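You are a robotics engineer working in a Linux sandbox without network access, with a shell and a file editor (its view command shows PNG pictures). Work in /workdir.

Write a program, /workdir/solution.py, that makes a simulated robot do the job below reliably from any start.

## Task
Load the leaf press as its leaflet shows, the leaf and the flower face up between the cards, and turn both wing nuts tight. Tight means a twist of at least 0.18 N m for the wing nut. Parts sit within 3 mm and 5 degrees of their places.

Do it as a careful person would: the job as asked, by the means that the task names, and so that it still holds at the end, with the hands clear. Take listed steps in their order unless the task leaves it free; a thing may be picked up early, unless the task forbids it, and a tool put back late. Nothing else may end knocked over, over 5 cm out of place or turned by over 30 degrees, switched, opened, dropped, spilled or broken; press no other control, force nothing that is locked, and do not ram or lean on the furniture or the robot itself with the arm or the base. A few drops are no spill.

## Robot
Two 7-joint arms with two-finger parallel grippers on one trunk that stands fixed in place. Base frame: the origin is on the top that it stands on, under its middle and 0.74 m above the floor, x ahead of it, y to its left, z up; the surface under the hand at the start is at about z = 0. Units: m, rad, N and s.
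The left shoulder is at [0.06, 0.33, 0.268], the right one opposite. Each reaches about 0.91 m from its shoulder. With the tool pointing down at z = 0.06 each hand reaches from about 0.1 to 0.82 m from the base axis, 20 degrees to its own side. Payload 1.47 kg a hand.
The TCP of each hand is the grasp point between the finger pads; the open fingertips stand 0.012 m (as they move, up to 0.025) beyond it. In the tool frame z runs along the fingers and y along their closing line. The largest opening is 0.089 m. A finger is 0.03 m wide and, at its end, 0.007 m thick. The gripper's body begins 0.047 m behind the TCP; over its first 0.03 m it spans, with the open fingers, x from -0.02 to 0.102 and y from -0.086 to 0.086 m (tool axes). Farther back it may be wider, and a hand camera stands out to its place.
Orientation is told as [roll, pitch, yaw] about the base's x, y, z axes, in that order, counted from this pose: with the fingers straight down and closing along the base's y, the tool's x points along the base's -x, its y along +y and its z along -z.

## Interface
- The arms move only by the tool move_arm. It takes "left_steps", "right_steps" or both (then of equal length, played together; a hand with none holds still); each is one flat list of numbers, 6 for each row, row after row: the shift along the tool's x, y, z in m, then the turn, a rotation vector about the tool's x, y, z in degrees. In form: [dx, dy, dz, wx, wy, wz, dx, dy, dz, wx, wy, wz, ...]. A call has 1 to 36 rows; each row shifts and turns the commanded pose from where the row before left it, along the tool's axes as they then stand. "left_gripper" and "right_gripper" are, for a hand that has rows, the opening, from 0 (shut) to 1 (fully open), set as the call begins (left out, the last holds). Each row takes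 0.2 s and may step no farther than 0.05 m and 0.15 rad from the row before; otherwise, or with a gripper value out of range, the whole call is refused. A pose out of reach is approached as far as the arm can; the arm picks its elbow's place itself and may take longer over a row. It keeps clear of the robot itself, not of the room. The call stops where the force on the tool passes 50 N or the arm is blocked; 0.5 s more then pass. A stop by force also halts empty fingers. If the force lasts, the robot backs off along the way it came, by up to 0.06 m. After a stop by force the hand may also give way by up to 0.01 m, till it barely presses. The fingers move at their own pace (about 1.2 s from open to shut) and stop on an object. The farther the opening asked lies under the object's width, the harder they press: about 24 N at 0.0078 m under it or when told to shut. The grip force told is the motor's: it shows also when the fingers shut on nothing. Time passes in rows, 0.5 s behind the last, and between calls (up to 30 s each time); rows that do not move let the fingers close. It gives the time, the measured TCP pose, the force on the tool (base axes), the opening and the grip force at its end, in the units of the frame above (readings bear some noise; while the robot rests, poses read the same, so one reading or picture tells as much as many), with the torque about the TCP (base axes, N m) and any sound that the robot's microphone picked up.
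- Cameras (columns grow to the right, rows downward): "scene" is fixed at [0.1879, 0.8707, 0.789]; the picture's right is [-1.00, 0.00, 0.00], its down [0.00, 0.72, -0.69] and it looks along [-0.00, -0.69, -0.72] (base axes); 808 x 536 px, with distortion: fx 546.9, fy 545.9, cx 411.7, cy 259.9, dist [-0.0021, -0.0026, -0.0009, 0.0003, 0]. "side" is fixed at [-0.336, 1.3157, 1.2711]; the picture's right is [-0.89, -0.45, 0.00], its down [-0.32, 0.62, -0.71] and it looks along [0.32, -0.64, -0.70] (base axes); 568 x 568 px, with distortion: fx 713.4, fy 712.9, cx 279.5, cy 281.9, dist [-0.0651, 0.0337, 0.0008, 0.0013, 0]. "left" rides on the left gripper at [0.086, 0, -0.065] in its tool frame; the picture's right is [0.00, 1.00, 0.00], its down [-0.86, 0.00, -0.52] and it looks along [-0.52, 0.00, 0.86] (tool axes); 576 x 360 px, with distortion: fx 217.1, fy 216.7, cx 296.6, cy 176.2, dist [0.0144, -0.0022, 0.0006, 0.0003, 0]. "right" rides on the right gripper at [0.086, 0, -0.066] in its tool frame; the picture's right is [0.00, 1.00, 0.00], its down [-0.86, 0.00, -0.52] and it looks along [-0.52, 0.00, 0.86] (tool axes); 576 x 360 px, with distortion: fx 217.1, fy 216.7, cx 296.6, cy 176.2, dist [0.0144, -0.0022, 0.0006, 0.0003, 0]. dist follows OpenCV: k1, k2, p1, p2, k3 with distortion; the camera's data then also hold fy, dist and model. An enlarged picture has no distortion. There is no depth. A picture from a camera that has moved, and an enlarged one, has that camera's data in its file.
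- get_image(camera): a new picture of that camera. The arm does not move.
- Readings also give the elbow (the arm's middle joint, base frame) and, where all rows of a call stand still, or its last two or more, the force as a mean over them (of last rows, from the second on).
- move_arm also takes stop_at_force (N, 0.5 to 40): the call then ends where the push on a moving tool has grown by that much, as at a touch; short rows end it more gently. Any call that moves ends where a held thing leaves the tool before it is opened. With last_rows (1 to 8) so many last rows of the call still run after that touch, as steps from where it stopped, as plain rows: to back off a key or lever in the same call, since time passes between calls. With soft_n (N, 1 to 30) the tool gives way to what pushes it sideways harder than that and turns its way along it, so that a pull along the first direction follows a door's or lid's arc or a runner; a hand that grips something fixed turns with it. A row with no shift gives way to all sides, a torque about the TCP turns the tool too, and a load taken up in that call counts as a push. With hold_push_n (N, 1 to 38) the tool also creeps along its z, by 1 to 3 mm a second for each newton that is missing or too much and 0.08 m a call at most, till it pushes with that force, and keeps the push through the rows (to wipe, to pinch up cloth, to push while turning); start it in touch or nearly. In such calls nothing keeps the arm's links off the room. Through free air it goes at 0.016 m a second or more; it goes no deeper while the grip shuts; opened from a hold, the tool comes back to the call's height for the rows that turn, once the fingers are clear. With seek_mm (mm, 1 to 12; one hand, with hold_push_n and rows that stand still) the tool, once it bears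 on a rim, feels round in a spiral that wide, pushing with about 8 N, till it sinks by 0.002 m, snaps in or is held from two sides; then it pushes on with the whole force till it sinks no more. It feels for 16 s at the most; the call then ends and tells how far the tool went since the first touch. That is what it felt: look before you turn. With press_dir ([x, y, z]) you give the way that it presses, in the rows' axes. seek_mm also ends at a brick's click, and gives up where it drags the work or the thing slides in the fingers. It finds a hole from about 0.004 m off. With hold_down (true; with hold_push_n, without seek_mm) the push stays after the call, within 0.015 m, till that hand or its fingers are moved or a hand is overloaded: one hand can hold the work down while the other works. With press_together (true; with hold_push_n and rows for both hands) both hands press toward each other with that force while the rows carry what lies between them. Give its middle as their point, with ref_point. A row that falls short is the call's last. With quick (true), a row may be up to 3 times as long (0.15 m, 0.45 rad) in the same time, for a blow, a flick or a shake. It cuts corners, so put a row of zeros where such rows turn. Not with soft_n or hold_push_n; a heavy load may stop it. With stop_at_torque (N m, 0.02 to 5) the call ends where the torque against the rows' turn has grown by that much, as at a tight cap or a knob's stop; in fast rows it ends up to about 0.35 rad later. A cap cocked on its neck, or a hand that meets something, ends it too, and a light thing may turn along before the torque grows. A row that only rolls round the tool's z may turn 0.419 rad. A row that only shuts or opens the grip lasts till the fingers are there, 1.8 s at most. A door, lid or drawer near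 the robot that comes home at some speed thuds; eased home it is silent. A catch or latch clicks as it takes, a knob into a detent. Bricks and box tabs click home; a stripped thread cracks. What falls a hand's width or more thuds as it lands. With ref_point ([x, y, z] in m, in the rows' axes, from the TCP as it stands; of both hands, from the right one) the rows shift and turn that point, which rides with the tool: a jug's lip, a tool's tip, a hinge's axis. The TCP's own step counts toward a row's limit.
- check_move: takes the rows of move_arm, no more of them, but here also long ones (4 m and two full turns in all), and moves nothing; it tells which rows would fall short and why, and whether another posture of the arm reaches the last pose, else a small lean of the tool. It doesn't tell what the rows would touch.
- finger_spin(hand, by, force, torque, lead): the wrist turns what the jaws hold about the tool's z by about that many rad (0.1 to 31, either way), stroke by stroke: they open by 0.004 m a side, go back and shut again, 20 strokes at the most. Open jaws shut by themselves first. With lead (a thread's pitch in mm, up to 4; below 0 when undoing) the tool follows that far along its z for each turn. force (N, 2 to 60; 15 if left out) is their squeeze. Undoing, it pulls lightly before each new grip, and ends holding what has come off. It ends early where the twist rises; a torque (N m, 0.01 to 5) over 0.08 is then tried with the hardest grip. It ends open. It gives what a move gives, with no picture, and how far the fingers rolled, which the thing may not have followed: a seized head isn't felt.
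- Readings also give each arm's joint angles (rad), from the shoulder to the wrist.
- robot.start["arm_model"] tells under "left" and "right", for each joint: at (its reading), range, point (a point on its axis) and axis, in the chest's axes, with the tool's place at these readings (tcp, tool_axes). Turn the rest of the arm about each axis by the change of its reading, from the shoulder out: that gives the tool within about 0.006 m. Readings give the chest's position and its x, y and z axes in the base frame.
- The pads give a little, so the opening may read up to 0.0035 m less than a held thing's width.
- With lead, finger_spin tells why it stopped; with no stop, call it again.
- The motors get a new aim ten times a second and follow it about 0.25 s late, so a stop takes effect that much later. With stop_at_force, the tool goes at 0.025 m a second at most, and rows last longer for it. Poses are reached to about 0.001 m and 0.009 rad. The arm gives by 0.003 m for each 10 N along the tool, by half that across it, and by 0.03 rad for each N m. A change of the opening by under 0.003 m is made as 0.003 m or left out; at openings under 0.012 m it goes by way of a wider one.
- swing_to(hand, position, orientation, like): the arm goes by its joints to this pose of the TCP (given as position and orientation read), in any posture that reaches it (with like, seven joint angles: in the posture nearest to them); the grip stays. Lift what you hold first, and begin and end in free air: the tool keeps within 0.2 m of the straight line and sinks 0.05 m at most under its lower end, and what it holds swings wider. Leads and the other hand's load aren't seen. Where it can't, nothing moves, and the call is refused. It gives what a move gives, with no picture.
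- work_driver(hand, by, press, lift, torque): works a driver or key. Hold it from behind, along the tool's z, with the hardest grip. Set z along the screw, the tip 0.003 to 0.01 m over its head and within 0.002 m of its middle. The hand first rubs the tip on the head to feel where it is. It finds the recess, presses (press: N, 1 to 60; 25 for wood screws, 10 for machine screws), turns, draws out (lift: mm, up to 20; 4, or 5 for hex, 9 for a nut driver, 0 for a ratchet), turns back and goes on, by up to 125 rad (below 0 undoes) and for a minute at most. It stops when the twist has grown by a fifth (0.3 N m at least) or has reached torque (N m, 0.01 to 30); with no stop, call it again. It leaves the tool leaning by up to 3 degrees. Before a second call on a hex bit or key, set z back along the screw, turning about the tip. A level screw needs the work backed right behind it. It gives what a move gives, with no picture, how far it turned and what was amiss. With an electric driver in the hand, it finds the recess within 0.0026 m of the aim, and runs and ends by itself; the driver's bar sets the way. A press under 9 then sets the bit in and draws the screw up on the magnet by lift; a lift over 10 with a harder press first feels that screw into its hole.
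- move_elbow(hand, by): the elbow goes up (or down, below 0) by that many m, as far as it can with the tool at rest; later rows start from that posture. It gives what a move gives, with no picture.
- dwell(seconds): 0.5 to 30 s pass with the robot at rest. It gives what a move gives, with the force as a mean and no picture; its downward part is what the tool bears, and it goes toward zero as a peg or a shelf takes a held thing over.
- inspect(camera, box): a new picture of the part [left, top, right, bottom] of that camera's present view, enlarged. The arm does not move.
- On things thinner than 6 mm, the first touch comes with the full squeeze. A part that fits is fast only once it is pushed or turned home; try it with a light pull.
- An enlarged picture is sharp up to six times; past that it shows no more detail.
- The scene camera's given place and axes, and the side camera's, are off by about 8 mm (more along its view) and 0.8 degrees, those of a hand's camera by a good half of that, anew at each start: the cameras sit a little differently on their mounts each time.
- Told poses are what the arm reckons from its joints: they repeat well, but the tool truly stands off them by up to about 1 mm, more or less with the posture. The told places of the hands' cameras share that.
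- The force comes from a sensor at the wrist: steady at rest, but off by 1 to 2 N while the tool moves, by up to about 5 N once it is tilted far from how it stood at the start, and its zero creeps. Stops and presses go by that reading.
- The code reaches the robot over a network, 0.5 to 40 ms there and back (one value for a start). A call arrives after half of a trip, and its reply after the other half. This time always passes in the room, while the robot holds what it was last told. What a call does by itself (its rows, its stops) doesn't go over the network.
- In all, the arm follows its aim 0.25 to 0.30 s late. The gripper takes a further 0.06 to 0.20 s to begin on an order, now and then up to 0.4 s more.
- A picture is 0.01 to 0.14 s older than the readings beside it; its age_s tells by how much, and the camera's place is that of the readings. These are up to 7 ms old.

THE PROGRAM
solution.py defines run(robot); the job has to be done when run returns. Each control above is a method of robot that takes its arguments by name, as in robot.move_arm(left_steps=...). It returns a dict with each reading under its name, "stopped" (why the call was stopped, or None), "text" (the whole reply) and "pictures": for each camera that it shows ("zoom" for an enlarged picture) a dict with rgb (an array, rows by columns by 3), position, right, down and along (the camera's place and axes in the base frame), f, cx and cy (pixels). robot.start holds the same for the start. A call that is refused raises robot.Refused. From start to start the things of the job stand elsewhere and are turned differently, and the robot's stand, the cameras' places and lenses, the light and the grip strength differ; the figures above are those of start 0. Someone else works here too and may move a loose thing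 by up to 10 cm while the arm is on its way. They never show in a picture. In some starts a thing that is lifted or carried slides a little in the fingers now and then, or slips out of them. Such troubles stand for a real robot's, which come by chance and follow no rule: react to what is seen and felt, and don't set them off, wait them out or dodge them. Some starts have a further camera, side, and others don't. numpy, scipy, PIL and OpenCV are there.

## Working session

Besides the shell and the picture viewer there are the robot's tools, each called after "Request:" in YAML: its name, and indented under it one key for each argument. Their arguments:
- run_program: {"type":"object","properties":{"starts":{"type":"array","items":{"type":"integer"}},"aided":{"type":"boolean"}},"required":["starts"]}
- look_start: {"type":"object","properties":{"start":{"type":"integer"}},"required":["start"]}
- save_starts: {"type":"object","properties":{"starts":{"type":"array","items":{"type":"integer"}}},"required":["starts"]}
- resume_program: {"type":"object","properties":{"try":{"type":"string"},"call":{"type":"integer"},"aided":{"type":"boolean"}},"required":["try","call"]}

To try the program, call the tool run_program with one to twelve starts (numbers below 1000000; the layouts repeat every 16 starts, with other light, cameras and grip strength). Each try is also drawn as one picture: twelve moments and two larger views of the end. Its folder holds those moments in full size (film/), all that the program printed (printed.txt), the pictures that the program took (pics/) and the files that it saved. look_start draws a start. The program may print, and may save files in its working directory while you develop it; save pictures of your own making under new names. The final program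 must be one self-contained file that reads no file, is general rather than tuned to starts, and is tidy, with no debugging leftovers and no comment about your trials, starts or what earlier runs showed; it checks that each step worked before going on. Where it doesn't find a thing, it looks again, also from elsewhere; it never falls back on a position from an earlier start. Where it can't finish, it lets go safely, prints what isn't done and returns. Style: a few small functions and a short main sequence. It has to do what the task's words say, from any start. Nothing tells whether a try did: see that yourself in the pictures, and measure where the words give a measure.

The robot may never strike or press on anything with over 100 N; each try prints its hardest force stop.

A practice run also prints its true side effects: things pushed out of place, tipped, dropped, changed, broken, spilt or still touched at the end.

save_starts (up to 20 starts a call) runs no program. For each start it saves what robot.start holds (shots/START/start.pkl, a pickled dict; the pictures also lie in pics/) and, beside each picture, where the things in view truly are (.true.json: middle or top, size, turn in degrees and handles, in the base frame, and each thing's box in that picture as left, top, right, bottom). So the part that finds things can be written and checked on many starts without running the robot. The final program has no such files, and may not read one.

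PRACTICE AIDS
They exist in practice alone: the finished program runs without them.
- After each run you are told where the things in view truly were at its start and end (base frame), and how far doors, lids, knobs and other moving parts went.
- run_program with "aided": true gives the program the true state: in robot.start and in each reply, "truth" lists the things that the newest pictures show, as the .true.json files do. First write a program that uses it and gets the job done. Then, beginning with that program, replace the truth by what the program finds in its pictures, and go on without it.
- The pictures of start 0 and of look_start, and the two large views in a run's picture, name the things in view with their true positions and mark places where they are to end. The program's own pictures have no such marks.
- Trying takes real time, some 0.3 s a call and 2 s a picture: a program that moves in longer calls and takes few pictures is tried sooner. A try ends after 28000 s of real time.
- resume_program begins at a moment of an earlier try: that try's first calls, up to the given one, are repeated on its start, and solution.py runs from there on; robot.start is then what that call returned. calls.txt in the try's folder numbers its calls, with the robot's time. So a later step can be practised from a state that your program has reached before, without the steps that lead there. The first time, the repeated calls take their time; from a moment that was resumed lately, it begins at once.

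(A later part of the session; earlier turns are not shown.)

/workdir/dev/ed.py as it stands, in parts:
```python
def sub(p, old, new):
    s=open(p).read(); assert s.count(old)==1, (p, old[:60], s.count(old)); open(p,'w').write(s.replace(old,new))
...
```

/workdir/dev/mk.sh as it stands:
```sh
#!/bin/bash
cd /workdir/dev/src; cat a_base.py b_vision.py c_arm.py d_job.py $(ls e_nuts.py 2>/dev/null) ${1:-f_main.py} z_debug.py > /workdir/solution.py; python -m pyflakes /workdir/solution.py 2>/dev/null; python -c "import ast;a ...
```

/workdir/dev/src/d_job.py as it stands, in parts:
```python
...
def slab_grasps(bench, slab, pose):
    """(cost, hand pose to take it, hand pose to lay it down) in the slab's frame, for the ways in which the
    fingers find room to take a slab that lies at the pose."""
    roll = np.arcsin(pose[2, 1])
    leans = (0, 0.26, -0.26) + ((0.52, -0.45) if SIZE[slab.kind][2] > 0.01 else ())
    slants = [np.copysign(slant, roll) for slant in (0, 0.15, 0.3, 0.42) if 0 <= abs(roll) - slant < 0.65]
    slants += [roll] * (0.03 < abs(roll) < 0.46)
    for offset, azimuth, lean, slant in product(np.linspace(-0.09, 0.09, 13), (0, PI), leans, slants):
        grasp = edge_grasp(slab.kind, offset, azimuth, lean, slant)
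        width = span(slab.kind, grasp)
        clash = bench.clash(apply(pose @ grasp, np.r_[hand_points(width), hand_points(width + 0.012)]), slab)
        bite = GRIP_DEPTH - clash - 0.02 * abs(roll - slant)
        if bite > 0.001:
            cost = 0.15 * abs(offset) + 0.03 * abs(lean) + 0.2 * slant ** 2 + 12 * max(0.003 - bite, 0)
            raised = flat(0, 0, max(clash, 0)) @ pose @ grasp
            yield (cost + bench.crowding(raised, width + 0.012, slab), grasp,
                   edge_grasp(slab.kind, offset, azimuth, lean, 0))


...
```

```bash
cd /workdir/dev; cat src/a_base.py src/b_vision.py
```

```text
"""Load the leaf press (card, leaf, card, flower, card, top board) and turn both wing nuts tight.

Everything is found with the hand cameras. Poses are 4 x 4 matrices in the base frame. A slab's frame lies
in the middle of its top face with x along it; a nut's lies in its bottom face with x along its wings.
"""
from collections import Counter
from contextlib import suppress
from copy import copy
from dataclasses import dataclass
from itertools import product

import cv2
import numpy as np
from numpy.linalg import inv, norm
from scipy.optimize import least_squares, minimize
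from scipy.spatial.transform import Rotation

PI = np.pi
ORDER = ("card", "leaf", "card", "flower", "card", "board")
SIZE = {"base": (0.21, 0.072, 0.015), "board": (0.2, 0.056, 0.012), "card": (0.2, 0.056, 0.004),
        "leaf": (0.2, 0.056, 0.003), "flower": (0.2, 0.056, 0.003)}
# brightness and warmth of colour against the table's, as tones() gives them
TONES = (("wood", 0.22, 0.145), ("wood", 0.45, 0.055), ("wood", 0.65, -0.02), ("leaf", 0.75, -0.25),
         ("flower", 0.5, -0.6), ("table", 0, 0.01), ("rest", 0.2, -0.03), ("grey", 0, -0.25), ("blue", -0.1, -0.6))
SLAB_VIEW = (0.26, 0.12)
REST_TOP, RAIL_X, RAIL_BLOCK = 0.014, 0.06, (0.014, 0.076)
STUD_X, STUD_TOP, STUD_TIP_RADIUS, HOLE_RADIUS = 0.086, 0.054, 0.002, 0.0039
HUB_RADIUS, HUB_HEIGHT, NUT_HEIGHT, NUT_SPAN, WING_THICKNESS = 0.007, 0.009, 0.018, 0.033, 0.003
WING_OUTLINE = np.array([(6.5, 2.8), (13, 5), (16.5, 11.3), (16, 15.8), (12.7, 17.8), (9.5, 16.2), (5.8, 9.3)]) / 1000
NUT_BLOCK, STUD_BLOCK = (0.034, 0.034), (0.01, 0.01)
FULL_OPENING, GRIP_DEPTH = 0.089, 0.0068
LANE_X = 0.29  # between the arms' columns and the leaflet a hand can turn with its load
CARRY_HEIGHT, NUT_CARRY_HEIGHT, LOOK_HEIGHT, SURVEY_HEIGHT = 0.086, 0.11, 0.15, 0.33
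PITCH, TIGHT_TWIST, LEAST_TWIST = 0.001, 0.32, 0.23
TRIES = 20


class Mishap(Exception):
    """A step did not go as expected; look again and retry."""


class Unfinished(Exception):
    """The job cannot be finished."""


@dataclass(eq=False)
class Thing:
    kind: str
    pose: np.ndarray


# ---------------------------------------------------------------- geometry

def wrap(angle):
    return (angle + PI) % (2 * PI) - PI


def rigid(shift=(0, 0, 0), turn=(0, 0, 0)):
    pose = np.eye(4)
    pose[:3, :3], pose[:3, 3] = Rotation.from_rotvec(turn).as_matrix(), shift
    return pose


def flat(x, y, z, yaw=0.0):
    return rigid((x, y, z), (0, 0, yaw))


def yaw_of(pose):
    return np.arctan2(pose[1, 0], pose[0, 0])


def apply(pose, points):
    return np.asarray(points) @ pose[:3, :3].T + pose[:3, 3]


def apart(a, b):
    """Distance between two poses, seen from above."""
    return norm(a[:2, 3] - b[:2, 3])


def facing(pose, direction):
    """The pose, turned end for end if need be so that its x points rather along the direction."""
    return pose if pose[:3, 0] @ direction >= 0 else pose @ flat(0, 0, 0, PI)


def hand(x, y, z, azimuth=0.0, lean=0.0):
    """A hand pointing down with its camera toward the azimuth; leaning raises the camera."""
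    return flat(x, y, z, azimuth) @ rigid(turn=(PI, 0, 0)) @ rigid(turn=(0, lean, 0))


def split(pose):
    """A hand's pose as x, y, z, azimuth and its tilt about and across the azimuth."""
    axis = np.cross((0, 0, -1), pose[:3, 2])
    tilt = axis * np.arctan2(norm(axis), -pose[2, 2]) / max(norm(axis), 1e-12)
    azimuth = yaw_of(rigid(turn=-tilt) @ pose)
    return np.r_[pose[:3, 3], azimuth, apply(flat(0, 0, 0, -azimuth), tilt)[:2]]


def join(q):
    return flat(*q[:4]) @ rigid(turn=(q[4], q[5], 0)) @ hand(0, 0, 0)


def between(waypoints, step, turn):
    """Poses along the waypoints (as from split), at most a step and a turn apart."""
    poses = []
    for a, b in zip(waypoints, waypoints[1:]):
        count = int(np.ceil(max(norm((b - a)[:3]) / step, norm((b - a)[3:]) / turn)))
        poses += [join(a + (b - a) * (i + 1) / count) for i in range(count)]
    return poses


def nut_middle(pose):
    return apply(pose, (0, 0, HUB_RADIUS))


def fingertip(opening):
    """How far the fingertips stand beyond the TCP."""
    return np.interp(opening, (0, 0.014, 0.033, 0.056, 0.07, 0.089), (0.0244, 0.0253, 0.0245, 0.0218, 0.0187, 0.012))


def hand_points(opening):
    """Points that fill the fingers, knuckles, body, camera and wrist, in the tool frame."""
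    gap, tip, knuckle = opening / 2, fingertip(opening), 0.055 + 0.35 * opening
    boxes = [((-0.015, 0.015), (gap, gap + 0.007), (tip - 0.007, tip)),
             ((-0.015, 0.015), (gap, gap + 0.015), (-0.02, tip - 0.007)),
             ((-0.015, 0.015), (0, knuckle), (-0.08, -0.04)),
             ((-0.037, 0.037), (0, 0.052), (-0.185, -0.047)),
             ((0.03, 0.108), (0, 0.022), (-0.1, -0.06)),
             ((-0.057, -0.035), (0, 0.025), (-0.12, -0.082)),
             ((-0.05, 0.05), (0, 0.05), (-0.3, -0.185))]
    half = np.vstack([list(product(*[np.linspace(*span, 3) for span in box])) for box in boxes])
    return np.vstack([half, half * (1, -1, 1)])


# ---------------------------------------------------------------- vision

def camera_pose(picture):
    pose = np.eye(4)
    pose[:3] = np.column_stack([picture[key] for key in ("right", "down", "along", "position")])
    return pose


def tones(colours):
    """Brightness and warmth of colours, both logarithmic."""
    return np.log(colours + 10) @ np.float32([(1 / 3, 1), (1 / 3, 0), (1 / 3, -1)])


class View:
    """An undistorted picture from a hand camera, with the hand's pose."""

    def __init__(self, picture, arm):
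        self.rgb = picture["rgb"].astype(np.float32)
        self.focal, self.centre = picture["f"], np.array([picture["cx"], picture["cy"]])
        self.arm, self.tool = arm, arm.pose()

    @property
    def camera(self):
        return self.tool @ self.arm.mount

    def colours(self, points):
        """The colours at a grid of points, NaN outside the picture."""
        seen = apply(inv(self.camera), points)
        pixels = self.focal * seen[..., :2] / np.maximum(seen[..., 2:], 1e-3) + self.centre
        return cv2.remap(self.rgb, pixels.astype(np.float32), None, cv2.INTER_LINEAR, borderValue=(np.nan,) * 3)

    def patch(self, pose, xs, ys):
        """The pose's x-y plane as seen from straight above."""
        x, y = np.meshgrid(xs, ys, indexing="ij")
        return self.colours(apply(pose, np.dstack([x, y, 0 * x])))

    def shadings(self, kind):
        """The view itself and, for a card or the blue blotter, one shaded by warmth of colour,
        in which it outshines all that it may lie on."""
        yield self
        if kind in ("card", "flower"):
            warmth = tones(self.rgb)[..., 1] - self.arm.table_tone[1]
            level = 2 * np.clip(warmth, -0.05, 0.18) if kind == "card" else np.clip(-warmth, 0.1, 0.6) - 0.2
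            shaded = copy(self)
            shaded.rgb = np.dstack([110 * np.exp(level)] * 3)
            yield shaded

    def onto(self, points, height):
        """Where the lines of sight through the points meet a level."""
        eye = self.camera[:3, 3]
        rays = np.asarray(points) - eye
        return eye + rays * (height - eye[2]) / rays[..., 2:]


def inflow(patch, soft):
    """Summed over a shape, this tells along how much of its outline it is brighter than its surroundings."""
    level = np.log(patch.sum(-1) + 30)
    seen = np.isfinite(level).astype(np.float32)
    level = cv2.GaussianBlur(np.nan_to_num(level), None, 1.4) / (cv2.GaussianBlur(seen, None, 1.4) + 1e-6)
    gx, gy = np.gradient(level) * seen
    size = np.sqrt(gx * gx + gy * gy + soft * soft)
    return -np.gradient(gx / size, axis=0) - np.gradient(gy / size, axis=1)


def summed(flow, inside):
    """The flow summed over a shape at every place; inside is the depth within the shape in pixels."""
    return cv2.filter2D(flow, -1, np.clip(inside + 0.5, 0, 1).astype(np.float32), borderType=cv2.BORDER_CONSTANT)


def outlines(view, size, around, reach, least):
    """(score, pose) of the bright rectangles of this size near a place, best first."""
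    cell = 0.0025
    axis = np.arange(-reach - 0.12, reach + 0.12, cell)
    flow = inflow(view.patch(flat(*around), axis, axis), 0.025)
    x, y = np.mgrid[-46:47, -46:47]
    yaws = np.arange(0, PI, PI / 60)
    scores = np.array([summed(flow, np.minimum(size[0] / 2 / cell - abs(x * np.cos(a) + y * np.sin(a)),
                                               size[1] / 2 / cell - abs(y * np.cos(a) - x * np.sin(a))))
                       for a in yaws]) * cell / (2 * size[0] + 2 * size[1])
    best = scores.max(0)
    peaks = np.argwhere((best > least) & (best == cv2.dilate(best, np.ones((17, 17)))))
    found = [(best[i, j], flat(*around) @ flat(axis[i], axis[j], 0, yaws[scores[:, i, j].argmax()]))
             for i, j in peaks if max(abs(axis[i]), abs(axis[j])) <= reach]
    return sorted(found, key=lambda item: -item[0])


def paleness(colours):
    """A measure by which bare wood stands out from card."""
    return np.nanmedian(tones(colours) @ (1, -3))


def classify(view, pose, share=0.6):
    """A slab's kind by its face, and its pose with x toward the leaf's tip or the flower's head."""
    xs = np.linspace(-0.07, 0.07, 57)
    face = view.patch(pose, xs, np.linspace(-0.022, 0.022, 23))
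    if np.isnan(face).mean() > 0.4:
        return Thing("unknown", pose)
    rim = face[:, [0, 1, -2, -1]]
    seen = tones(rim[np.isfinite(rim).all(2)]) - view.arm.table_tone
    nearest = norm((seen[:, None] - [tone for _, *tone in TONES]) * (1, 7), axis=2).argmin(1)
    (kind, votes), = Counter(TONES[i][0] for i in nearest).most_common(1)
    rim, middle = np.nanmedian(rim, (0, 1)), np.nanmedian(face[:, 9:14], (0, 1))
    if kind == "wood":
        pale = paleness(rim) > view.arm.table_tone @ (1, -3)
        kind = "board" if middle.sum() < 0.88 * rim.sum() else "base" if pale else "card"
    if kind not in SIZE or votes < share * len(seen) or kind == "leaf" and middle[1] < 1.03 * middle[::2].max():
        return Thing("unknown", pose)
    ink = (norm(face - rim, axis=2) > 0.25 * rim.mean()).mean(1)
    return Thing(kind, pose if ink @ xs >= 0 else pose @ flat(0, 0, 0, PI))


def is_kind(thing, kind):
    """Whether a slab looks like this kind. Light may make a card and the base look alike."""
    return thing.kind == kind or {thing.kind, kind} == {"card", "base"}


def covers(thing, pose, margin):
    """Whether the pose's middle lies over the slab."""
    return bool(np.all(abs(apply(inv(thing.pose), pose[:3, 3])[:2]) < np.array(SIZE[thing.kind][:2]) / 2 + margin))


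def table_tone(views):
    xs, ys = np.linspace(0.15, 0.45, 40), np.linspace(-0.3, 0.3, 80)
    return np.nanmedian([tones(view.patch(flat(0, view.tool[1, 3], 0), xs, ys)) for view in views], (0, 1, 2))


def find_slabs(views, kind, heights, least):
    """Slabs of this kind's size at these heights in pictures taken from high up, the clearest first."""
    found = []
    for view, height in product(views, heights):
        for shading in view.shadings(kind):
            for score, pose in outlines(shading, SIZE[kind], (0.3, view.tool[1, 3], height), 0.3, least):
                thing = classify(view, pose)
                if thing.kind != "unknown":
                    found.append((score - 0.05 * abs(pose[1, 3] - view.tool[1, 3]) - height, thing))
    slabs = []
    for _, thing in sorted(found, key=lambda item: -item[0]):
        if not any(other.kind == thing.kind and covers(other, thing.pose, 0.005)
                   and abs(other.pose[:3, 0] @ thing.pose[:3, 0]) > 0.97 for other in slabs):
            slabs.append(thing); thing.score = _
    return slabs


def edge_rays(view, pose, size, reach, bright, flank=0.0):
    """Lines of sight (camera frame) to the edges near a slab's outline, each with the side (nx, ny, distance,
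    width of its flank as seen) that it belongs to, and the number of places searched. Sides whose flank faces
    the camera count only if the flank's height is given."""
    eye = apply(inv(pose), view.camera[:3, 3])
    rays, sides, searched = [np.zeros((0, 3))], [], 0
    for axis, sign in product((0, 1), (1, -1)):
        half = size[axis] / 2
        if sign * eye[axis] > half + 0.1 * eye[2] and not flank:
            continue
        band = np.clip((sign * eye[axis] - half) / max(eye[2], 0.01), 0, 2) * flank
        offsets = np.arange(-reach, reach + band + 1e-6, 0.0002)
        points = np.zeros((40 if axis else 16, len(offsets), 3))
        points[..., axis] = sign * (half + offsets)
        points[..., 1 - axis] = np.linspace(-1, 1, len(points))[:, None] * (size[1 - axis] / 2 - 0.004)
        slope = np.gradient(cv2.GaussianBlur(view.colours(apply(pose, points)), (9, 1), 1.5), axis=1)
        slope = -slope.sum(2) if bright else abs(slope).sum(2)
        seen = ~np.isnan(slope).any(1)
        slope, points = slope[seen], points[seen]
        peak, top = slope.argmax(1), slope.max(1)
        weight = np.maximum(slope - top[:, None] / 2, 0) * (abs(np.arange(len(offsets)) - peak[:, None]) < 8)
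        good = (top > 1.5) & (peak > 1) & (peak < len(offsets) - 2)
        hits = (points * weight[..., None]).sum(1)[good] / weight.sum(1)[good, None]
        rays.append(apply(inv(view.camera) @ pose, hits))
        sides += [(sign * (axis == 0), sign * (axis == 1), half, band)] * len(hits)
        searched += seen.sum()
    return np.vstack(rays), np.array(sides).reshape(-1, 4), searched


def misfit(camera, pose, rays, sides):
    """How far, in mm, each line of sight passes from its side of the slab."""
    camera = inv(pose) @ camera
    rays = rays @ camera[:3, :3].T
    hits = camera[:2, 3] - rays[:, :2] * camera[2, 3] / rays[:, 2:]
    beyond = (hits * sides[:, :2]).sum(1) - sides[:, 2]
    return (beyond - 0.9 * np.clip(beyond, 0, sides[:, 3])) * 1000


def nudged(pose, change):
    """The pose shifted by three numbers in mm and turned by three in hundredths of a radian."""
    return pose @ rigid(change[:3] / 1000, change[3:] / 100)


def fit_slab(views, pose, size, free, reaches, bright=True, flank=0.0):
    """Fit a slab's outline to the pictures' edges. Gives the share of the outline that matches, and the pose."""
    for reach in reaches:
        seen = [(view.camera, *edge_rays(view, pose, size, reach, bright, flank)) for view in views]

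        def errors(x):
            moved = nudged(pose, x * free)
            return np.concatenate([misfit(camera, moved, rays, sides) for camera, rays, sides, _ in seen] + [x / 30])

        result = least_squares(errors, np.zeros(6), loss="cauchy", f_scale=reach * 150, max_nfev=30)
        pose = nudged(pose, result.x * free)
    return (abs(result.fun[:-6]) < 0.6).sum() / max(sum(searched for *_, searched in seen), 40), pose


def slab_outline(kind):
    """Points all over a slab's underside."""
    return np.array(list(product(np.linspace(-0.5, 0.5, 15), (-0.5, 0, 0.5), (-1,)))) * SIZE[kind]


def lying_fits(views, thing):
    """(match, pose) for a slab about where it is thought to lie, from ever steeper first guesses."""
    size = length, width, thickness = SIZE[thing.kind]
    for roll, shaded in product((0, 0.35, 0.7, 1.0), zip(*[view.shadings(thing.kind) for view in views])):
        for _, rough in outlines(shaded[0], (length, width * np.cos(roll)), thing.pose[:3, 3], 0.04, 0.45)[:2]:
            for side, pitch in product((1, -1) if roll else (1,), (0, 0.15, -0.15)):
                pose = facing(rough, thing.pose[:3, 0]) @ rigid(turn=(side * roll, pitch, 0))
                _, pose = fit_slab(shaded, pose, size, [1] * 6, (0.012, 0.006, 0.003), True, thickness)
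                match, pose = fit_slab(views, pose, size, [1] * 6, (0.002, 0.002), False, thickness)
                if (-0.004 < apply(pose, slab_outline(thing.kind))[:, 2].min() < STUD_TOP + 0.005
                        and any(is_kind(classify(view, pose), thing.kind) for view in views)):
                    yield match, pose


def fit_lying(views, thing):
    """The exact pose of a slab that lies, perhaps aslant, about where it is thought to; None if there is none."""
    best, found = 0.55, None
    for match, pose in lying_fits(views, thing):
        if match > best:
            best, found = match, pose
        if match > 0.88:
            break
    log('lying',thing.kind,best,*(() if found is None else (found[:3,3],np.degrees(yaw_of(found)),np.degrees(np.arcsin(found[2,:2])),VERSUS(views,found))))
    return found


def find_disc(view, pose, radius, reach, hole=False):
    """The middle of a bright disc, or of a hole, near the pose and in its plane; None if there is none."""
    cell = 0.0001
    axis = np.arange(-reach - radius - 0.001, reach + radius + 0.001, cell)
    patch = view.patch(pose, axis, axis)
    flow = inflow(abs(patch - np.nanmedian(patch, (0, 1))) if hole else patch, 0.015)
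    x, y = np.mgrid[-41:42, -41:42]
    score = summed(flow, radius / cell - np.hypot(x, y)) * cell / (2 * PI * radius)
    i, j = np.unravel_index(score.argmax(), score.shape)
    log('hole' if hole else 'stud',score[i,j],round(axis[i]*1e3,1),round(axis[j]*1e3,1))
    return apply(pose, (axis[i], axis[j], 0)) if score[i, j] > (0.45 if hole else 0.6) else None


def solve_mount(views, slab):
    """The camera's true place on its hand, from several views of a slab that lies flat at a known height."""
    seen, size = [], SIZE[slab.kind]
    for view in views:
        found = [item for rise in np.linspace(-0.016, 0.016, 5)
                 for item in outlines(view, size, slab.pose[:3, 3] + (0, 0, rise), 0.035, 0.6)]
        if not found:
            raise Mishap("the card is not where it was")
        rough = facing(max(found, key=lambda item: item[0])[1], slab.pose[:3, 0])
        _, pose = fit_slab([view], rough, size, [1] * 6, (0.008, 0.004, 0.002))
        seen.append((view.camera, *edge_rays(view, pose, size, 0.002, True)[:2]))

    def errors(x):
        pose = slab.pose @ flat(x[6] / 1000, x[7] / 1000, 0, x[8] / 100)
        return np.concatenate([misfit(nudged(camera, x[:6]), pose, *edges) for camera, *edges in seen] + [x / 20])

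    result = least_squares(errors, np.zeros(9), loss="cauchy", f_scale=0.5)
    log('mount',result.x,np.percentile(abs(result.fun),[50,85]),len(seen))
    if np.percentile(abs(result.fun), 85) > 0.7:
        raise Mishap("the views of the card do not agree")
    return nudged(views[0].arm.mount, result.x[:6])


def find_leaflets(views):
    """Points along the front foot of the white leaflets that stand at the back of the table."""
    xs, ys, points = np.arange(0.3, 0.56, 0.004), np.arange(-0.14, 0.141, 0.004), []
    for view in views:
        patch = view.patch(flat(0, view.tool[1, 3], 0), xs, ys).min(2)
        table = np.nanmedian(view.rgb.min(2))
        white = cv2.morphologyEx((patch > 2.2 * table).astype(np.uint8), cv2.MORPH_OPEN, np.ones((2, 9)))
        _, labels = cv2.connectedComponents(white | np.isnan(patch) | (xs[:, None] > 0.55))
        standing = (labels == labels[-1, 0]) & (white > 0)
        points += [(xs[column.argmax()], view.tool[1, 3] + y) for column, y in zip(standing.T, ys) if column.any()]
    return np.array(points + [(0.53, y) for y in np.arange(-0.4, 0.41, 0.02)])


def brassiness(patch):
    """By how much each place is yellower than the wood around."""
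    yellow = (patch[..., 1] - patch[..., 2]) / (patch[..., 1] + patch[..., 2] + 20)
    return np.nan_to_num(yellow - np.nanmedian(yellow))


def find_nuts(views, press, press_top):
    """Small brass things in pictures taken from high up, on the table or on the press."""
    axis, found = np.arange(-0.3, 0.3, 0.0015), []
    for view in views:
        middle = flat(0.3, view.tool[1, 3], HUB_RADIUS)
        patch = view.patch(middle, axis, axis)
        brass = (brassiness(patch) > 0.16) & (patch[..., 0] > 1.2 * np.nanmedian(patch[..., 0]))
        blobs = cv2.morphologyEx(brass.astype(np.uint8), cv2.MORPH_CLOSE, np.ones((3, 3)))
        _, _, stats, centres = cv2.connectedComponentsWithStats(blobs)
        for (*_, wide, high, area), (j, i) in zip(stats[1:], centres[1:]):
            if 25 < area < 230 and 10 < max(wide, high) < 32:
                point = apply(middle, (axis[int(i)], axis[int(j)], 0))
                raised = flat(*view.onto(point, press_top + HUB_RADIUS)[:2], press_top)
                found.append((abs(axis[int(j)]), raised if covers(press, raised, 0) else flat(*point[:2], 0)))
    nuts = []
    for _, pose in sorted(found, key=lambda item: item[0]):
        if all(apart(pose, nut.pose) > 0.022 for nut in nuts):
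            nuts.append(Thing("nut", pose))
    return nuts


def nut_pieces():
    """The nut as three convex sets of points: the hub and the two wings."""
    turns = np.linspace(0, 2 * PI, 20, endpoint=False)
    hub = [(HUB_RADIUS * np.cos(a), HUB_RADIUS * np.sin(a), z) for a in turns for z in (0, HUB_HEIGHT)]
    wing = np.array([(r, y * WING_THICKNESS / 2, z) for r, z in WING_OUTLINE for y in (-1, 1)])
    return np.array(hub), wing, wing * (-1, 1, 1)


def bridged(mask):
    """The mask with narrow gaps, such as gleams leave, filled in."""
    return cv2.morphologyEx(mask, cv2.MORPH_CLOSE, cv2.getStructuringElement(cv2.MORPH_ELLIPSE, (13, 13)))


def match_nut(view, place, levels, margin):
    """(error, pose) of nuts, upright or on their sides on the levels, fitted to the brass nearest to a place."""
    cell = 0.0003
    axis = np.arange(-0.045, 0.045, cell)
    brass = (brassiness(view.patch(flat(*place), axis, axis)) > margin).astype(np.uint8)
    shapes, _ = cv2.findContours(bridged(cv2.morphologyEx(brass, cv2.MORPH_OPEN, np.ones((3, 3)))),
                                 cv2.RETR_EXTERNAL, cv2.CHAIN_APPROX_NONE)
    shapes = [shape for shape in shapes if cv2.contourArea(shape) * cell ** 2 > 90e-6]
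    if not shapes:
        return
    shape = min(shapes, key=lambda shape: norm(shape.mean((0, 1)) - len(axis) / 2))
    mask = cv2.drawContours(np.zeros(brass.shape, np.float32), [shape], 0, 1, cv2.FILLED)
    mask, spots, pieces = cv2.GaussianBlur(mask, None, 1.5), axis[np.argwhere(mask)], nut_pieces()
    span = np.linalg.eigh(np.cov(spots.T))[1][:, 1]

    def mismatch(pose):
        drawn = np.zeros(mask.shape, np.uint8)
        for piece in pieces:
            pixels = (view.onto(apply(pose, piece), place[2])[:, 1::-1] - place[1::-1] - axis[0]) / cell
            cv2.fillConvexPoly(drawn, cv2.convexHull(np.round(pixels * 16).astype(np.int32)), 1, shift=4)
        return ((cv2.GaussianBlur(bridged(drawn).astype(np.float32), None, 1.5) - mask) ** 2).sum() / mask.sum()

    for level, tip in product(levels, (0, PI / 2, -PI / 2)):
        middle = flat(*view.onto(place + (*spots.mean(0), 0), level + HUB_RADIUS), np.arctan2(span[1], span[0]))
        body = rigid(turn=(tip, 0, 0)) @ flat(0, 0, -HUB_RADIUS)

        def placed(x):
            return middle @ flat(x[0] / 1000, x[1] / 1000, 0, x[2] / 20) @ body

        result = minimize(lambda x: mismatch(placed(x)), np.zeros(3), method="Nelder-Mead",
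                          options={"initial_simplex": np.vstack([np.zeros(3), np.eye(3)]), "xatol": 0.05, "fatol": 1e-3})
        yield result.fun, placed(result.x)


def fit_nut(view, place, levels):
    """The exact pose of a nut near a place, from its outline."""
    error, pose = min([fit for margin in (0.11, 0.06) for fit in match_nut(view, place, levels, margin)],
                      key=lambda item: item[0], default=(1, None))
    log('nut',error,*((pose[:3,3],np.degrees(yaw_of(pose)),pose[:3,2]) if error<1 else ()))
    if error > 0.3:
        raise Mishap("the nut is not where it was")
    return pose
```

```bash
cd /workdir/dev; cat src/c_arm.py src/e_nuts.py src/f_main.py src/m_drop.py src/z_debug.py; cat ed.py dl.sh lg.sh
```

```text
# ---------------------------------------------------------------- arms

class Arm:
    """One arm with its hand camera. It keeps track of the commanded pose, so that goals can be given as poses."""

    def __init__(self, robot, side):
        self.robot, self.side, self.state = robot, side, robot.start
        self.sign = 1 if side == "left" else -1
        self.foot = np.array(robot.start["arm_model"][side]["point"][0][:2])
        self.lens = robot.start["pictures"][side]
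        self.aim = self.pose()
        self.mount = inv(self.aim) @ camera_pose(self.lens)
        self.lane_span = (-0.6, 0.6)
        self.calibrated = self.parked = False
        self.table_tone = None
        self.taken_from, self.idle_moment = None, 0.0

    def read(self, name):
        return self.state[f"{self.side}_{name}"]

    def pose(self):
        turn = Rotation.from_euler("xyz", self.read("orientation")).as_rotvec()
        return rigid(self.read("position"), turn) @ np.diag([-1.0, 1, -1, 1])

    def bearing(self, point):
        return np.arctan2(point[1] - self.foot[1], point[0] - self.foot[0])

    def radius(self, pose):
        return norm(pose[:2, 3] - self.foot)

    def twist(self, pose):
        """About how far the wrist is turned from the middle of its range at this pose."""
        q = split(pose)
        return wrap(q[3] - self.bearing(q))

    def unwound(self, pose, twist=0.0):
        """The pose as from split, with the azimuth counted the way the wrist turns."""
        q = split(pose)
        q[3] = self.bearing(q) + twist + wrap(self.twist(pose) - twist)
        return q

    def here(self):
        return self.unwound(self.aim, self.sign * self.read("joint angles")[6])

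    def rows(self, poses):
        steps = [inv(a) @ b for a, b in zip([self.aim] + poses, poses)]
        return [float(value) for step in steps
                for value in (*step[:3, 3], *Rotation.from_matrix(step[:3, :3]).as_rotvec(degrees=True))]

    def error(self, pose):
        error = split(pose) - split(self.pose())
        error[3] = wrap(error[3])
        return error

    def resync(self, slack=1.0):
        """Bring the tracked pose within the arm's accuracy of the measured one."""
        limit = slack * np.array([0.00055] * 3 + [0.006] * 3)
        self.aim = join(split(self.pose()) + np.clip(self.error(self.aim), -limit, limit))

    def follow(self, poses, **options):
        """Move along the poses. True if a stop asked for in the options ended the move early."""
        self.parked = False
        for first in range(0, len(poses), 36):
            part = poses[first:first + 36]
            self.state = self.robot.move_arm(**{f"{self.side}_steps": self.rows(part)}, **options)
            self.aim = part[-1]
            self.resync()
            stopped = self.state["stopped"] or ""
            note(self, options)
            if "asked" in stopped:
                return True
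            if stopped or "out of reach" in self.state["text"]:
                raise Mishap(f"the {self.side} arm stopped short: {stopped or 'out of reach'}")
        return False

    def go(self, goal):
        self.follow(between([self.here(), self.unwound(goal)], 0.035, 0.13) + [goal] * 2)

    def settle(self, goal):
        """Go to the goal as exactly as the arm can."""
        for _ in range(4):
            self.go(goal)
            error = abs(self.error(goal))
            if error[:3].max() < 0.0006 and error[3] < 0.005:
                break
            self.resync(0.6)

    def feel(self, shift, force=5.0, step=0.0015):
        """Shift the hand slowly, stopping at a touch. Gives the distance that is left."""
        start, goal = self.here(), rigid(shift) @ self.aim
        touched = self.follow(between([start, start + (*shift, 0, 0, 0)], step, 0.1), stop_at_force=force)
        return max(self.error(goal)[:3] @ shift / norm(shift), 0.0) if touched else 0.0

    def rise(self, by):
        self.go(flat(0, 0, by) @ self.aim)

    def yielding(self):
        """The commanded pose, shifted to give way to the sideways force."""
        return flat(*0.00012 * np.array(self.read("contact_force")[:2]), 0) @ self.aim

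    def ease(self):
        """Take the push off what the hand bears on."""
        for _ in range(6):
            if self.read("contact_force")[2] > 3.5:
                self.follow([flat(0, 0, 0.0024) @ self.yielding()] * 2)

    def grip(self, opening):
        self.idle_moment = self.read("moment")[2]
        self.follow([self.aim], **{f"{self.side}_gripper": float(min(opening / FULL_OPENING, 1))})

    def holds(self):
        return self.read("gripper_force") > 4 and self.read("grip_width") > 0.0008

    def route(self, goal, height):
        """Waypoints to the goal at a safe height; long ways and wide turns lead along the lane."""
        start, end = self.here(), self.unwound(goal)
        up, over = start.copy(), end.copy()
        up[2], over[2] = max(start[2], min(height, LOOK_HEIGHT)), max(end[2], height)
        if norm((end - start)[:2]) < 0.1 and norm((end - start)[3:]) < 0.45:
            return [start, up, over, end]
        level = np.r_[up[:4], end[4:] * (norm(end[4:]) < 0.6)]
        lane = [np.r_[LANE_X, np.clip(q[1], *self.lane_span), q[2:4], level[4:]] for q in (up, over)]
        for q in lane:
            q[3] = np.clip(q[3], self.bearing(q) - 2.7, self.bearing(q) + 2.7)
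        return [start, up, level, *lane, over, end]

    def reaches(self, goal):
        poses = between(self.route(goal, LOOK_HEIGHT), 0.15, 0.6)[-36:] or [goal]
        try:
            return "fall short" not in self.robot.check_move(**{f"{self.side}_steps": self.rows(poses)})["text"]
        except self.robot.Refused:
            return False

    def travel(self, goal, height=LOOK_HEIGHT):
        self.follow(between(self.route(goal, height)[:-1], 0.035, 0.13))
        if abs(self.read("joint angles")[2]) > 0.35 and self.aim[2, 3] > 0.12 and not self.holds():
            self.straighten()
        self.go(goal)

    def straighten(self):
        """Bring the elbow back over the line from the arm's column to the hand."""
        joints, q = self.read("joint angles"), self.here()
        like = [-self.sign * self.bearing(q), 0, 0, joints[3], 0, joints[5], self.sign * (q[3] - self.bearing(q))]
        try:
            self.state = self.robot.swing_to(hand=self.side, position=self.read("position"),
                                             orientation=self.read("orientation"), like=[float(a) for a in like])
        except self.robot.Refused:
            return
        self.aim = self.pose()

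    def retreat(self):
        """Lift the hand clear and bring it to the lane, from wherever it was stopped."""
        with suppress(Mishap):
            self.rise(max(LOOK_HEIGHT - self.aim[2, 3], 0))
        if self.aim[2, 3] > 0.1:
            self.go(flat(LANE_X - self.aim[0, 3], 0, 0) @ self.aim)

    def park(self):
        if not self.parked:
            self.travel(hand(0.285, self.sign * 0.72, SURVEY_HEIGHT + 0.02, self.sign), SURVEY_HEIGHT)
            self.parked = True

    def look(self, pose=None, size=None):
        """The camera's whole view, or an enlarged one of a rectangle of this size about a pose."""
        frame = np.array(self.lens["rgb"].shape[1::-1])
        box = np.r_[0, 0, frame]
        if pose is not None:
            corners = np.array(list(product((-0.5, 0.5), (-0.5, 0.5), (0,)))) * (*size, 0)
            seen = apply(inv(self.pose() @ self.mount) @ pose, corners)
            pixels = self.lens["f"] * seen[:, :2] / seen[:, 2:] + (self.lens["cx"], self.lens["cy"])
            half = frame / 2 * np.clip((np.ptp(pixels, axis=0) / frame).max(), 1 / 6, 1)
            middle = np.clip((pixels.min(0) + pixels.max(0)) / 2, half, frame - half)
            box = np.r_[middle - half, middle + half]
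        reply = self.robot.inspect(camera=self.side, box=[int(value) for value in box])
        return keep(View(reply["pictures"]["zoom"], self), reply)
# ---------------------------------------------------------------- the wing nuts

def overlook(point, azimuth):
    """Where the hand stands for its camera to look almost straight down on a point."""
    return hand(point[0], point[1], max(point[2] + 0.06, 0.1), azimuth) @ flat(-0.068, 0, 0)


def look_down(bench, point, purpose, azimuths=np.arange(8) * PI / 4):
    """Bring a hand's camera over the point."""
    goals = [overlook(point, azimuth) for azimuth in azimuths]
    arm, goal = bench.choose([(bench.crowding(goal, 0.04), [goal], goal) for goal in goals], purpose)
    arm.travel(goal)
    return arm


def sight_nut(bench, arm, nut):
    place = nut_middle(nut.pose)
    levels = (bench.stack_top,) if place[2] > 0.035 else (0, REST_TOP)
    try:
        nut.pose = fit_nut(arm.look(flat(*place), (0.08, 0.08)), place, levels)
    except Mishap:
        bench.things = [thing for thing in bench.things if thing is not nut]
        raise


def take_nut(bench, arm, nut, grasp, width, margin):
    """Look at the nut once more with the hand turned as it will take it, and take it."""
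    before = nut.pose
    arm.travel(overlook(nut_middle(before), split(before @ grasp)[3]))
    sight_nut(bench, arm, nut)
    if before[:3, 2] @ nut.pose[:3, 2] < 0.9:
        raise Mishap("the nut lies otherwise than before")
    nut.pose = facing(nut.pose, before[:3, 0])
    take(arm, nut.pose @ grasp, width, 0.003, margin, 0.003 * (width > WING_THICKNESS))
    arm.rise(0.03)


def stand_nut_up(bench, nut):
    """Take a lying nut by its wing tips and tip it onto its hub on the top board. Where the camera has no room
    on the wings' side, the nut is only laid there, turned a better way."""
    if nut.pose[2, 1] < 0:
        nut.pose = nut.pose @ flat(0, 0, 0, PI)
    lying = nut.pose @ rigid(turn=(-PI / 2, 0, 0)) @ flat(0, 0, fingertip(NUT_SPAN) - 0.0055, -PI / 2)
    middle, options = flat(*bench.press.pose[:2, 3], bench.stack_top), []
    for ahead, turn, lean, extra in ((0.0225, 0, 1.1, 0), (0.0135, PI, 0, 0.1)):
        grasp = inv(nut.pose) @ lying @ hand(ahead, 0, 0, turn)
        for azimuth in np.arange(12) * PI / 6:
            held = hand(0, 0, 0, azimuth, lean) @ inv(grasp)
            low = apply(held, np.vstack(nut_pieces()))[:, 2].min()
            goal = middle @ flat(-held[0, 3], -held[1, 3], -low - 0.001) @ held @ grasp
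            cost = extra + bench.crowding(nut.pose @ grasp, NUT_SPAN + 0.011, nut) + bench.crowding(goal, NUT_SPAN)
            look = overlook(nut_middle(nut.pose), split(nut.pose @ grasp)[3])
            options.append((cost, [nut.pose @ grasp, look, goal, flat(0, 0, 0.04) @ goal], (grasp, goal)))
    arm, (grasp, goal) = bench.choose(options, "stand a nut up")
    take_nut(bench, arm, nut, grasp, NUT_SPAN, 0.011)
    put_down(arm, goal)
    nut.pose = middle


def wing_grasp(azimuth):
    """The hand's pose, in an upright nut's frame, with its fingers on the faces of the wings."""
    return hand(0, 0, HUB_HEIGHT + 0.0015 + fingertip(0.014), azimuth)


def strokes(bench, end, azimuth):
    """(cost, poses, azimuth) for a half turn of a hand over a stud that begins at the azimuth."""
    poses = [flat(*bench.stud(end)[:2], bench.stack_top) @ wing_grasp(azimuth - turn) for turn in np.linspace(0, PI, 5)]
    return sum(bench.crowding(pose, 0.044, bench.press) for pose in poses), poses, azimuth


def start_nut(bench, nut, end):
    """Take an upright nut and set it on the tip of a stud."""
    options = [(cost + bench.crowding(nut.pose @ wing_grasp(turn), 0.01, nut),
                [nut.pose @ wing_grasp(turn), overlook(nut_middle(nut.pose), yaw_of(nut.pose) + turn),
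                 overlook(bench.stud(end), azimuth - PI / 2), *poses], (turn, azimuth))
               for cost, poses, azimuth in [strokes(bench, end, azimuth) for azimuth in np.arange(16) * PI / 8]
               for turn in (0, PI)]
    arm, (turn, azimuth) = bench.choose(options, "set a nut on")
    take_nut(bench, arm, nut, wing_grasp(turn), WING_THICKNESS, 0.007)
    held = inv(arm.taken_from) @ nut.pose
    log('held',held[:3,3]*1e3)
    carry(arm, overlook(bench.stud(end), azimuth - PI / 2))
    sight_stud(bench, arm, end, 0.024)
    above = hand(*bench.stud(end), azimuth) @ flat(-held[0, 3], 0, -held[2, 3] - 0.004)
    arm.go(flat(0, 0, 0.01) @ above)
    arm.settle(above)
    weight = arm.read("contact_force")[2]
    arm.feel((0, 0, -0.009), 3, 0.001)
    for _ in range(2):
        arm.follow([arm.yielding()] * 5, hold_push_n=9)
    sunk = above[2, 3] - arm.pose()[2, 3] - 0.004
    log('sunk',sunk,arm.read('contact_force'),TRUTH(arm))
    if not 0.0017 < sunk < 0.0055 and not catches(arm, weight):
        raise Mishap("the nut does not sit on the stud")
    arm.taken_from = None
    return arm, azimuth, []


def catches(arm, weight):
    """Whether the held nut, given a quarter turn, holds on to the stud under a light pull."""
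    arm.follow([arm.aim @ flat(0, 0, 0, angle) for angle in np.linspace(0, PI / 2, 12)], hold_push_n=9, stop_at_torque=0.09)
    arm.ease()
    arm.rise(0.004)
    caught = arm.read("contact_force")[2] < weight - 1.2
    log('catch',weight,arm.read('contact_force'))
    arm.rise(-0.004 if caught else 0.01)
    return caught


def regrip_nut(bench, end):
    """Take hold of a nut that already sits on the stud. Gives the arm and its azimuth, or None if the stud is bare."""
    nut = Thing("nut", flat(*bench.stud(end)[:2], bench.stack_top))
    arm = look_down(bench, bench.stud(end), "look at a stud")
    try:
        sight_nut(bench, arm, nut)
    except Mishap:
        return None
    with suppress(Mishap):
        sight_stud(bench, arm, end, 0.02)
    if apart(nut.pose, flat(*bench.stud(end))) > 0.009 or nut.pose[2, 2] < 0.5:
        return None
    bench.press.pose = flat(*(nut.pose[:3, 3] - bench.stud(end))[:2], 0) @ bench.press.pose
    options = [strokes(bench, end, yaw_of(nut.pose) + turn) for turn in (0, PI)]
    arm, azimuth = bench.choose(options, "take a nut on its stud")
    goal = flat(*bench.stud(end)[:2], bench.stack_top) @ wing_grasp(azimuth)
    arm.travel(lookout(goal))
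    take(arm, goal, WING_THICKNESS, 0.009, 0.007)
    arm.taken_from = None
    return arm, azimuth, [0.0]


def half_turn(arm, azimuth, twists):
    """Turn the held nut until the hand stands half a turn from the azimuth; True as soon as the nut is tight.
    Once it bites, the steps get short, their twists are listed, and a firmer push keeps the loose press still."""
    def remaining():
        return wrap(split(arm.pose())[3] - azimuth + PI / 2) + PI / 2

    while remaining() > 0.03:
        if twists and arm.read("contact_force")[2] < 20:
            for push in (17, 25, 25):
                arm.follow([arm.yielding()] * 4, hold_push_n=push)
        step = min(remaining(), 0.08 if twists else 0.4)
        arm.follow([arm.yielding() @ flat(0, 0, 0, step * share) for share in (1 / 3, 2 / 3, 1, 1, 1)],
                   hold_push_n=25 if twists else 13)
        twist = arm.read("moment")[2] - arm.idle_moment
        if twists or twist > 0.08:
            twists.append(twist)
            log('  step',remaining(),twist,arm.read('contact_force'),TRUTH(arm))
        if len(twists) > 2 and np.mean(twists[-3:]) > (TIGHT_TWIST if len(twists) < 16 else LEAST_TWIST):
            return True
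        if len(twists) > 3 and max(twists[-4:]) < 0.06:
            twists.clear()
        if len(twists) > 22:
            raise Mishap("the nut does not get tight")
    return False


def screw_down(bench, arm, azimuth, twists):
    """Turn the held nut down in half turns from the azimuth until it is tight on the top board."""
    heights = []
    while len(heights) < 6 or heights[-1] < heights[-6] - PITCH / 2:
        before = arm.pose()[:2, 3]
        tight = half_turn(arm, azimuth, twists)
        log('stroke',split(arm.pose())[:4],arm.read('contact_force'),arm.read('moment')[2],arm.idle_moment,TRUTH(arm))
        if not arm.holds():
            raise Mishap("the fingers lost the nut")
        arm.ease()
        heights.append(arm.pose()[2, 3])
        if tight:
            release(arm)
            if heights[-1] - wing_grasp(0)[2, 3] > bench.stack_top + 0.0025:
                raise Mishap("the nut jams above the board")
            return
        start = hand(*(before + arm.pose()[:2, 3]) / 2, heights[-1], azimuth)
        arm.grip(0.044)
        arm.follow([start @ flat(0, 0, 0, angle) for angle in np.linspace(PI, 0, 9)])
        arm.settle(start)
        arm.grip(0)
    raise Mishap("the nut does not run down the thread")


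def add_nut(bench, end):
    """Put a nut on the stud at this end of the press and turn it tight."""
    hold = regrip_nut(bench, end) if bench.tried["nut", end] else None
    if hold is None:
        bench.tried["nut", end] = 0
        if not bench.loose("nut"):
            raise Mishap("no wing nut was seen")
        nut = min(bench.loose("nut"), key=lambda nut: apart(nut.pose, bench.press.pose))
        sight_nut(bench, look_down(bench, nut_middle(nut.pose), "look at a nut"), nut)
        if nut.pose[2, 2] < 0.5:
            stand_nut_up(bench, nut)
            return False
        bench.tried["nut", end] += 1
        hold = start_nut(bench, nut, end)
        bench.things.remove(nut)
    screw_down(bench, *hold)
    bench.tight.append(end)
    return True


def first_look(bench):
    for arm in bench.arms:
        arm.park()
    survey(bench)
    return True


def clear_hands(bench):
    let_go(bench)
    for arm in bench.arms:
        arm.park()
    return True


def run(robot):
    bench = Bench(robot)
    try:
        persist(bench, "finding the parts", first_look)
        persist(bench, "making room", make_room)
        for number, kind in enumerate(ORDER, 1):
            persist(bench, f"layer {number} ({kind})", add_layer, kind)
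        for number, end in enumerate((1, -1), 1):
            persist(bench, f"wing nut {number}", add_nut, end)
    except Unfinished as step:
        print(f"Not done: {step} and all after it.")
    with suppress(Mishap, robot.Refused):
        clear_hands(bench)


DROP = dict(n=Counter(), at=None, bench=None)
_follow, _take = Arm.follow, take
def take(arm, goal, width, *a, **k):
    _take(arm, goal, width, *a, **k)
    b = DROP['bench']; key = (len(b.stack), len(b.tight)); rng = DROP['rng']; DROP['at'] = None
    if 0.04 < width < 0.06 and SLABS or width < 0.04 and NUTS and arm.pose()[2, 3] < 0.2:
        key += (width < 0.01,)
        if DROP['n'][key] < 1:
            DROP['n'][key] += 1
            d0 = apart(arm.pose(), b.press.pose)
            DROP['at'] = rng.uniform(0.002, 0.15) if rng.random() < 0.65 else rng.uniform(0.002, max(d0, 0.1))
def follow(self, poses, **options):
    b = DROP['bench']
    if DROP['at'] is not None and self.taken_from is not None and not options:
        target = b.press.pose if self.read('grip_width') > 0.01 else flat(*b.stud(-1 if b.tight else 1))
        hit = [i for i, p in enumerate(poses) if apart(p, target) < DROP['at'] and p[2, 3] > 0.07]
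        if hit:
            DROP['at'] = None; i = max(hit[0] - 1, 0)
            if i: _follow(self, poses[:i])
            _follow(self, poses[i:i + 4], **{f'{self.side}_gripper': float((self.read('grip_width') + 0.008) / FULL_OPENING)})
            log('DROPPED', self.state['t'], split(self.pose()))
            raise Mishap('test drop')
    return _follow(self, poses, **options)
Arm.follow = follow
SLABS, NUTS = True, False

def run(robot):
    bench = DROP['bench'] = Bench(robot)
    DROP['rng'] = np.random.default_rng(int(robot.start['pictures']['left']['rgb'].sum()))
    try:
        persist(bench, "finding the parts", first_look)
        persist(bench, "making room", make_room)
        for number, kind in enumerate(ORDER, 1):
            persist(bench, f"L{number}", add_layer, kind)
        for number, end in enumerate((1, -1)[:2 * NUTS], 1):
            persist(bench, f"N{number}", add_nut, end)
    except Unfinished as step:
        print(f"Not done: {step} and all after it.")
def first_look(bench):
    for arm in bench.arms:
        arm.park()
    survey(bench)
    return True


import pickle, os
np.set_printoptions(precision=4,suppress=True,linewidth=200)
VIEWS=[]
def fmt(a):
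    if isinstance(a,(float,np.floating)): return '%.4g'%a
    if isinstance(a,(list,tuple)): return '['+' '.join(fmt(x) for x in a)+']'
    return str(a)
def log(*a):
    with open('log.txt','a') as f: f.write(' '.join(fmt(x) for x in a)+'\n')
def note(arm,options):
    r=arm.state; ex=[l[:200] for l in r['text'].split('\n') if not l.startswith(('t:','left_','right_','chest','stopped','head pan','stops so far')) and 'joints allow' not in l]
    if r['stopped'] or ex or arm.read('elbow')[2]<0.33: log(' *',r['t'],arm.side,split(arm.pose()),arm.read('contact_force'),'elb',arm.read('elbow')[2],(r['stopped'] or '')[:130],ex)
def VERSUS(views,pose):
    c=apply(pose,(0,0,-0.002)); near=[t for v in views for t in getattr(v,'truth',[]) if t['size'][0] in (0.2,0.21) and norm(np.array(t['centre'][:2])-c[:2])<0.03]
    if not near: return ''
    t=min(near,key=lambda t:norm(np.array(t['centre'])-c)); d=(apply(pose,(0,0,-t['size'][2]/2))-t['centre'])*1e3
    return 'err(%.0f %.0f %.0f) tilt %d'%(*d,t['tilt'])
def keep(v,reply):
    v.truth=reply.get('truth',[])
    VIEWS.append(dict(rgb=v.rgb.astype(np.uint8),f=v.focal,c=v.centre,tool=v.tool,mount=v.arm.mount,side=v.arm.side,tone=v.arm.table_tone,t=v.arm.state['t'],truth=v.truth)); log('pic',len(VIEWS)-1); pickle.dump(VIEWS[-1],open('v%03d.pkl'%(len(VIEWS)-1),'wb')); return v
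def checkpoint(bench):
    t=max(a.state['t'] for a in bench.arms)
    d={k:v for k,v in bench.__dict__.items() if k not in('arms','things','press')}; d['things']=[(t_.kind,t_.pose) for t_ in bench.things]; d['press']=bench.press.pose
    d['arms']=[{k:v for k,v in a.__dict__.items() if k not in('robot','state')} for a in bench.arms]
    pickle.dump(d,open('cp_%d_%d.pkl'%(len(bench.stack),len(bench.tight)),'wb'))
def restore(robot,path):
    d=pickle.load(open(path,'rb')); b=Bench.__new__(Bench); b.__dict__.update(d); b.things=[Thing(*t) for t in d['things']]; b.press=Thing('base',d['press']); b.arms=[]
    for s in d['arms']:
        a=Arm.__new__(Arm); a.__dict__.update(s); a.robot=robot; a.state=robot.dwell(seconds=0.5); a.resync(); b.arms.append(a)
    return b
def TRUTH(arm):
    p=arm.pose()[:2,3]
    return [(t['centre'][:2], t['yaw']) for t in arm.state.get('truth',[]) if t['name'] == 'press base' or t['name']=='wing nut' and norm(p-t['centre'][:2])<0.03]
def sub(p, old, new):
    s=open(p).read(); assert s.count(old)==1, (p, old[:60], s.count(old)); open(p,'w').write(s.replace(old,new))
def between(p, a, b, new):
    s=open(p).read(); i=s.index(a); j=s.index(b,i) if b else len(s); open(p,'w').write(s[:i]+new+s[j:])
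A,B,C,D,N,F,Z=[f'/workdir/dev/src/{n}.py' for n in ('a_base','b_vision','c_arm','d_job','e_nuts','f_main','z_debug')]
#!/bin/bash
d=$(ls -d /workdir/runs/*_start$1 | tail -1); awk '/^pic/{p=$2;next} /^(lying|nut|survey)/{printf "p%s ",p} {print}' $d/log.txt | grep -vE '^(stud|hole|mount|press|choose (check|look|shift)|stroke|  step|in hand|lowered|action|DROPPED| \*)' | sed -E 's/ +/ /g; s/stopped short: stopped in row [0-9]+ \([a-z]+ hand\)//; s/; the commanded pose.*//; s/(survey).*/\1/; s/([0-9]\.[0-9]{3})[0-9]+/\1/g' | cut -c1-${C:-120}
#!/bin/bash
d=$(ls -d /workdir/runs/*_start$1 | tail -1); grep -v '^pic' $d/log.txt | cut -c1-${C:-210}
```

```bash
cd /workdir/dev; python - <<'E'
from ed import *
sub(D,"    slants += [roll] * (0.03 < abs(roll) < 0.46)\n","    if 0.03 < abs(roll) < 0.46:\n        slants.append(roll)\n")
E
./mk.sh m_drop.py; cat t21.py; nproc
```

```text
from off import *
import time,re
def surveys(name):
    L=open(rundir(name)+'/log.txt').read().split('\n'); pics=[]; first=True
    for l in L:
        if l.startswith('pic'): pics.append(int(l.split()[1]))
        if l.startswith('survey'):
            yield (pics[:6] if first else pics[-6:]); first=False
if __name__=='__main__':
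  for name in sys.argv[1:]:
    cp=pickle.load(open(rundir(name)+'/cp_0_0.pkl','rb')); M={a['side']:a['mount'] for a in cp['arms']}
    for ids in list(surveys(name))[:4]:
        views=[V(name,i) for i in ids]; t=time.time()
        for v in views: v.arm.mount=M[v.arm.side]
        sl=find_slabs(views,"card",(0.017,0.045),0.58)
        print(name,ids[0],' '.join('%s %.2f(%d,%d,%d)'%(s.kind,s.score,*s.pose[:2,3]*1e3,np.degrees(yaw_of(s.pose))) for s in sl))
2
```

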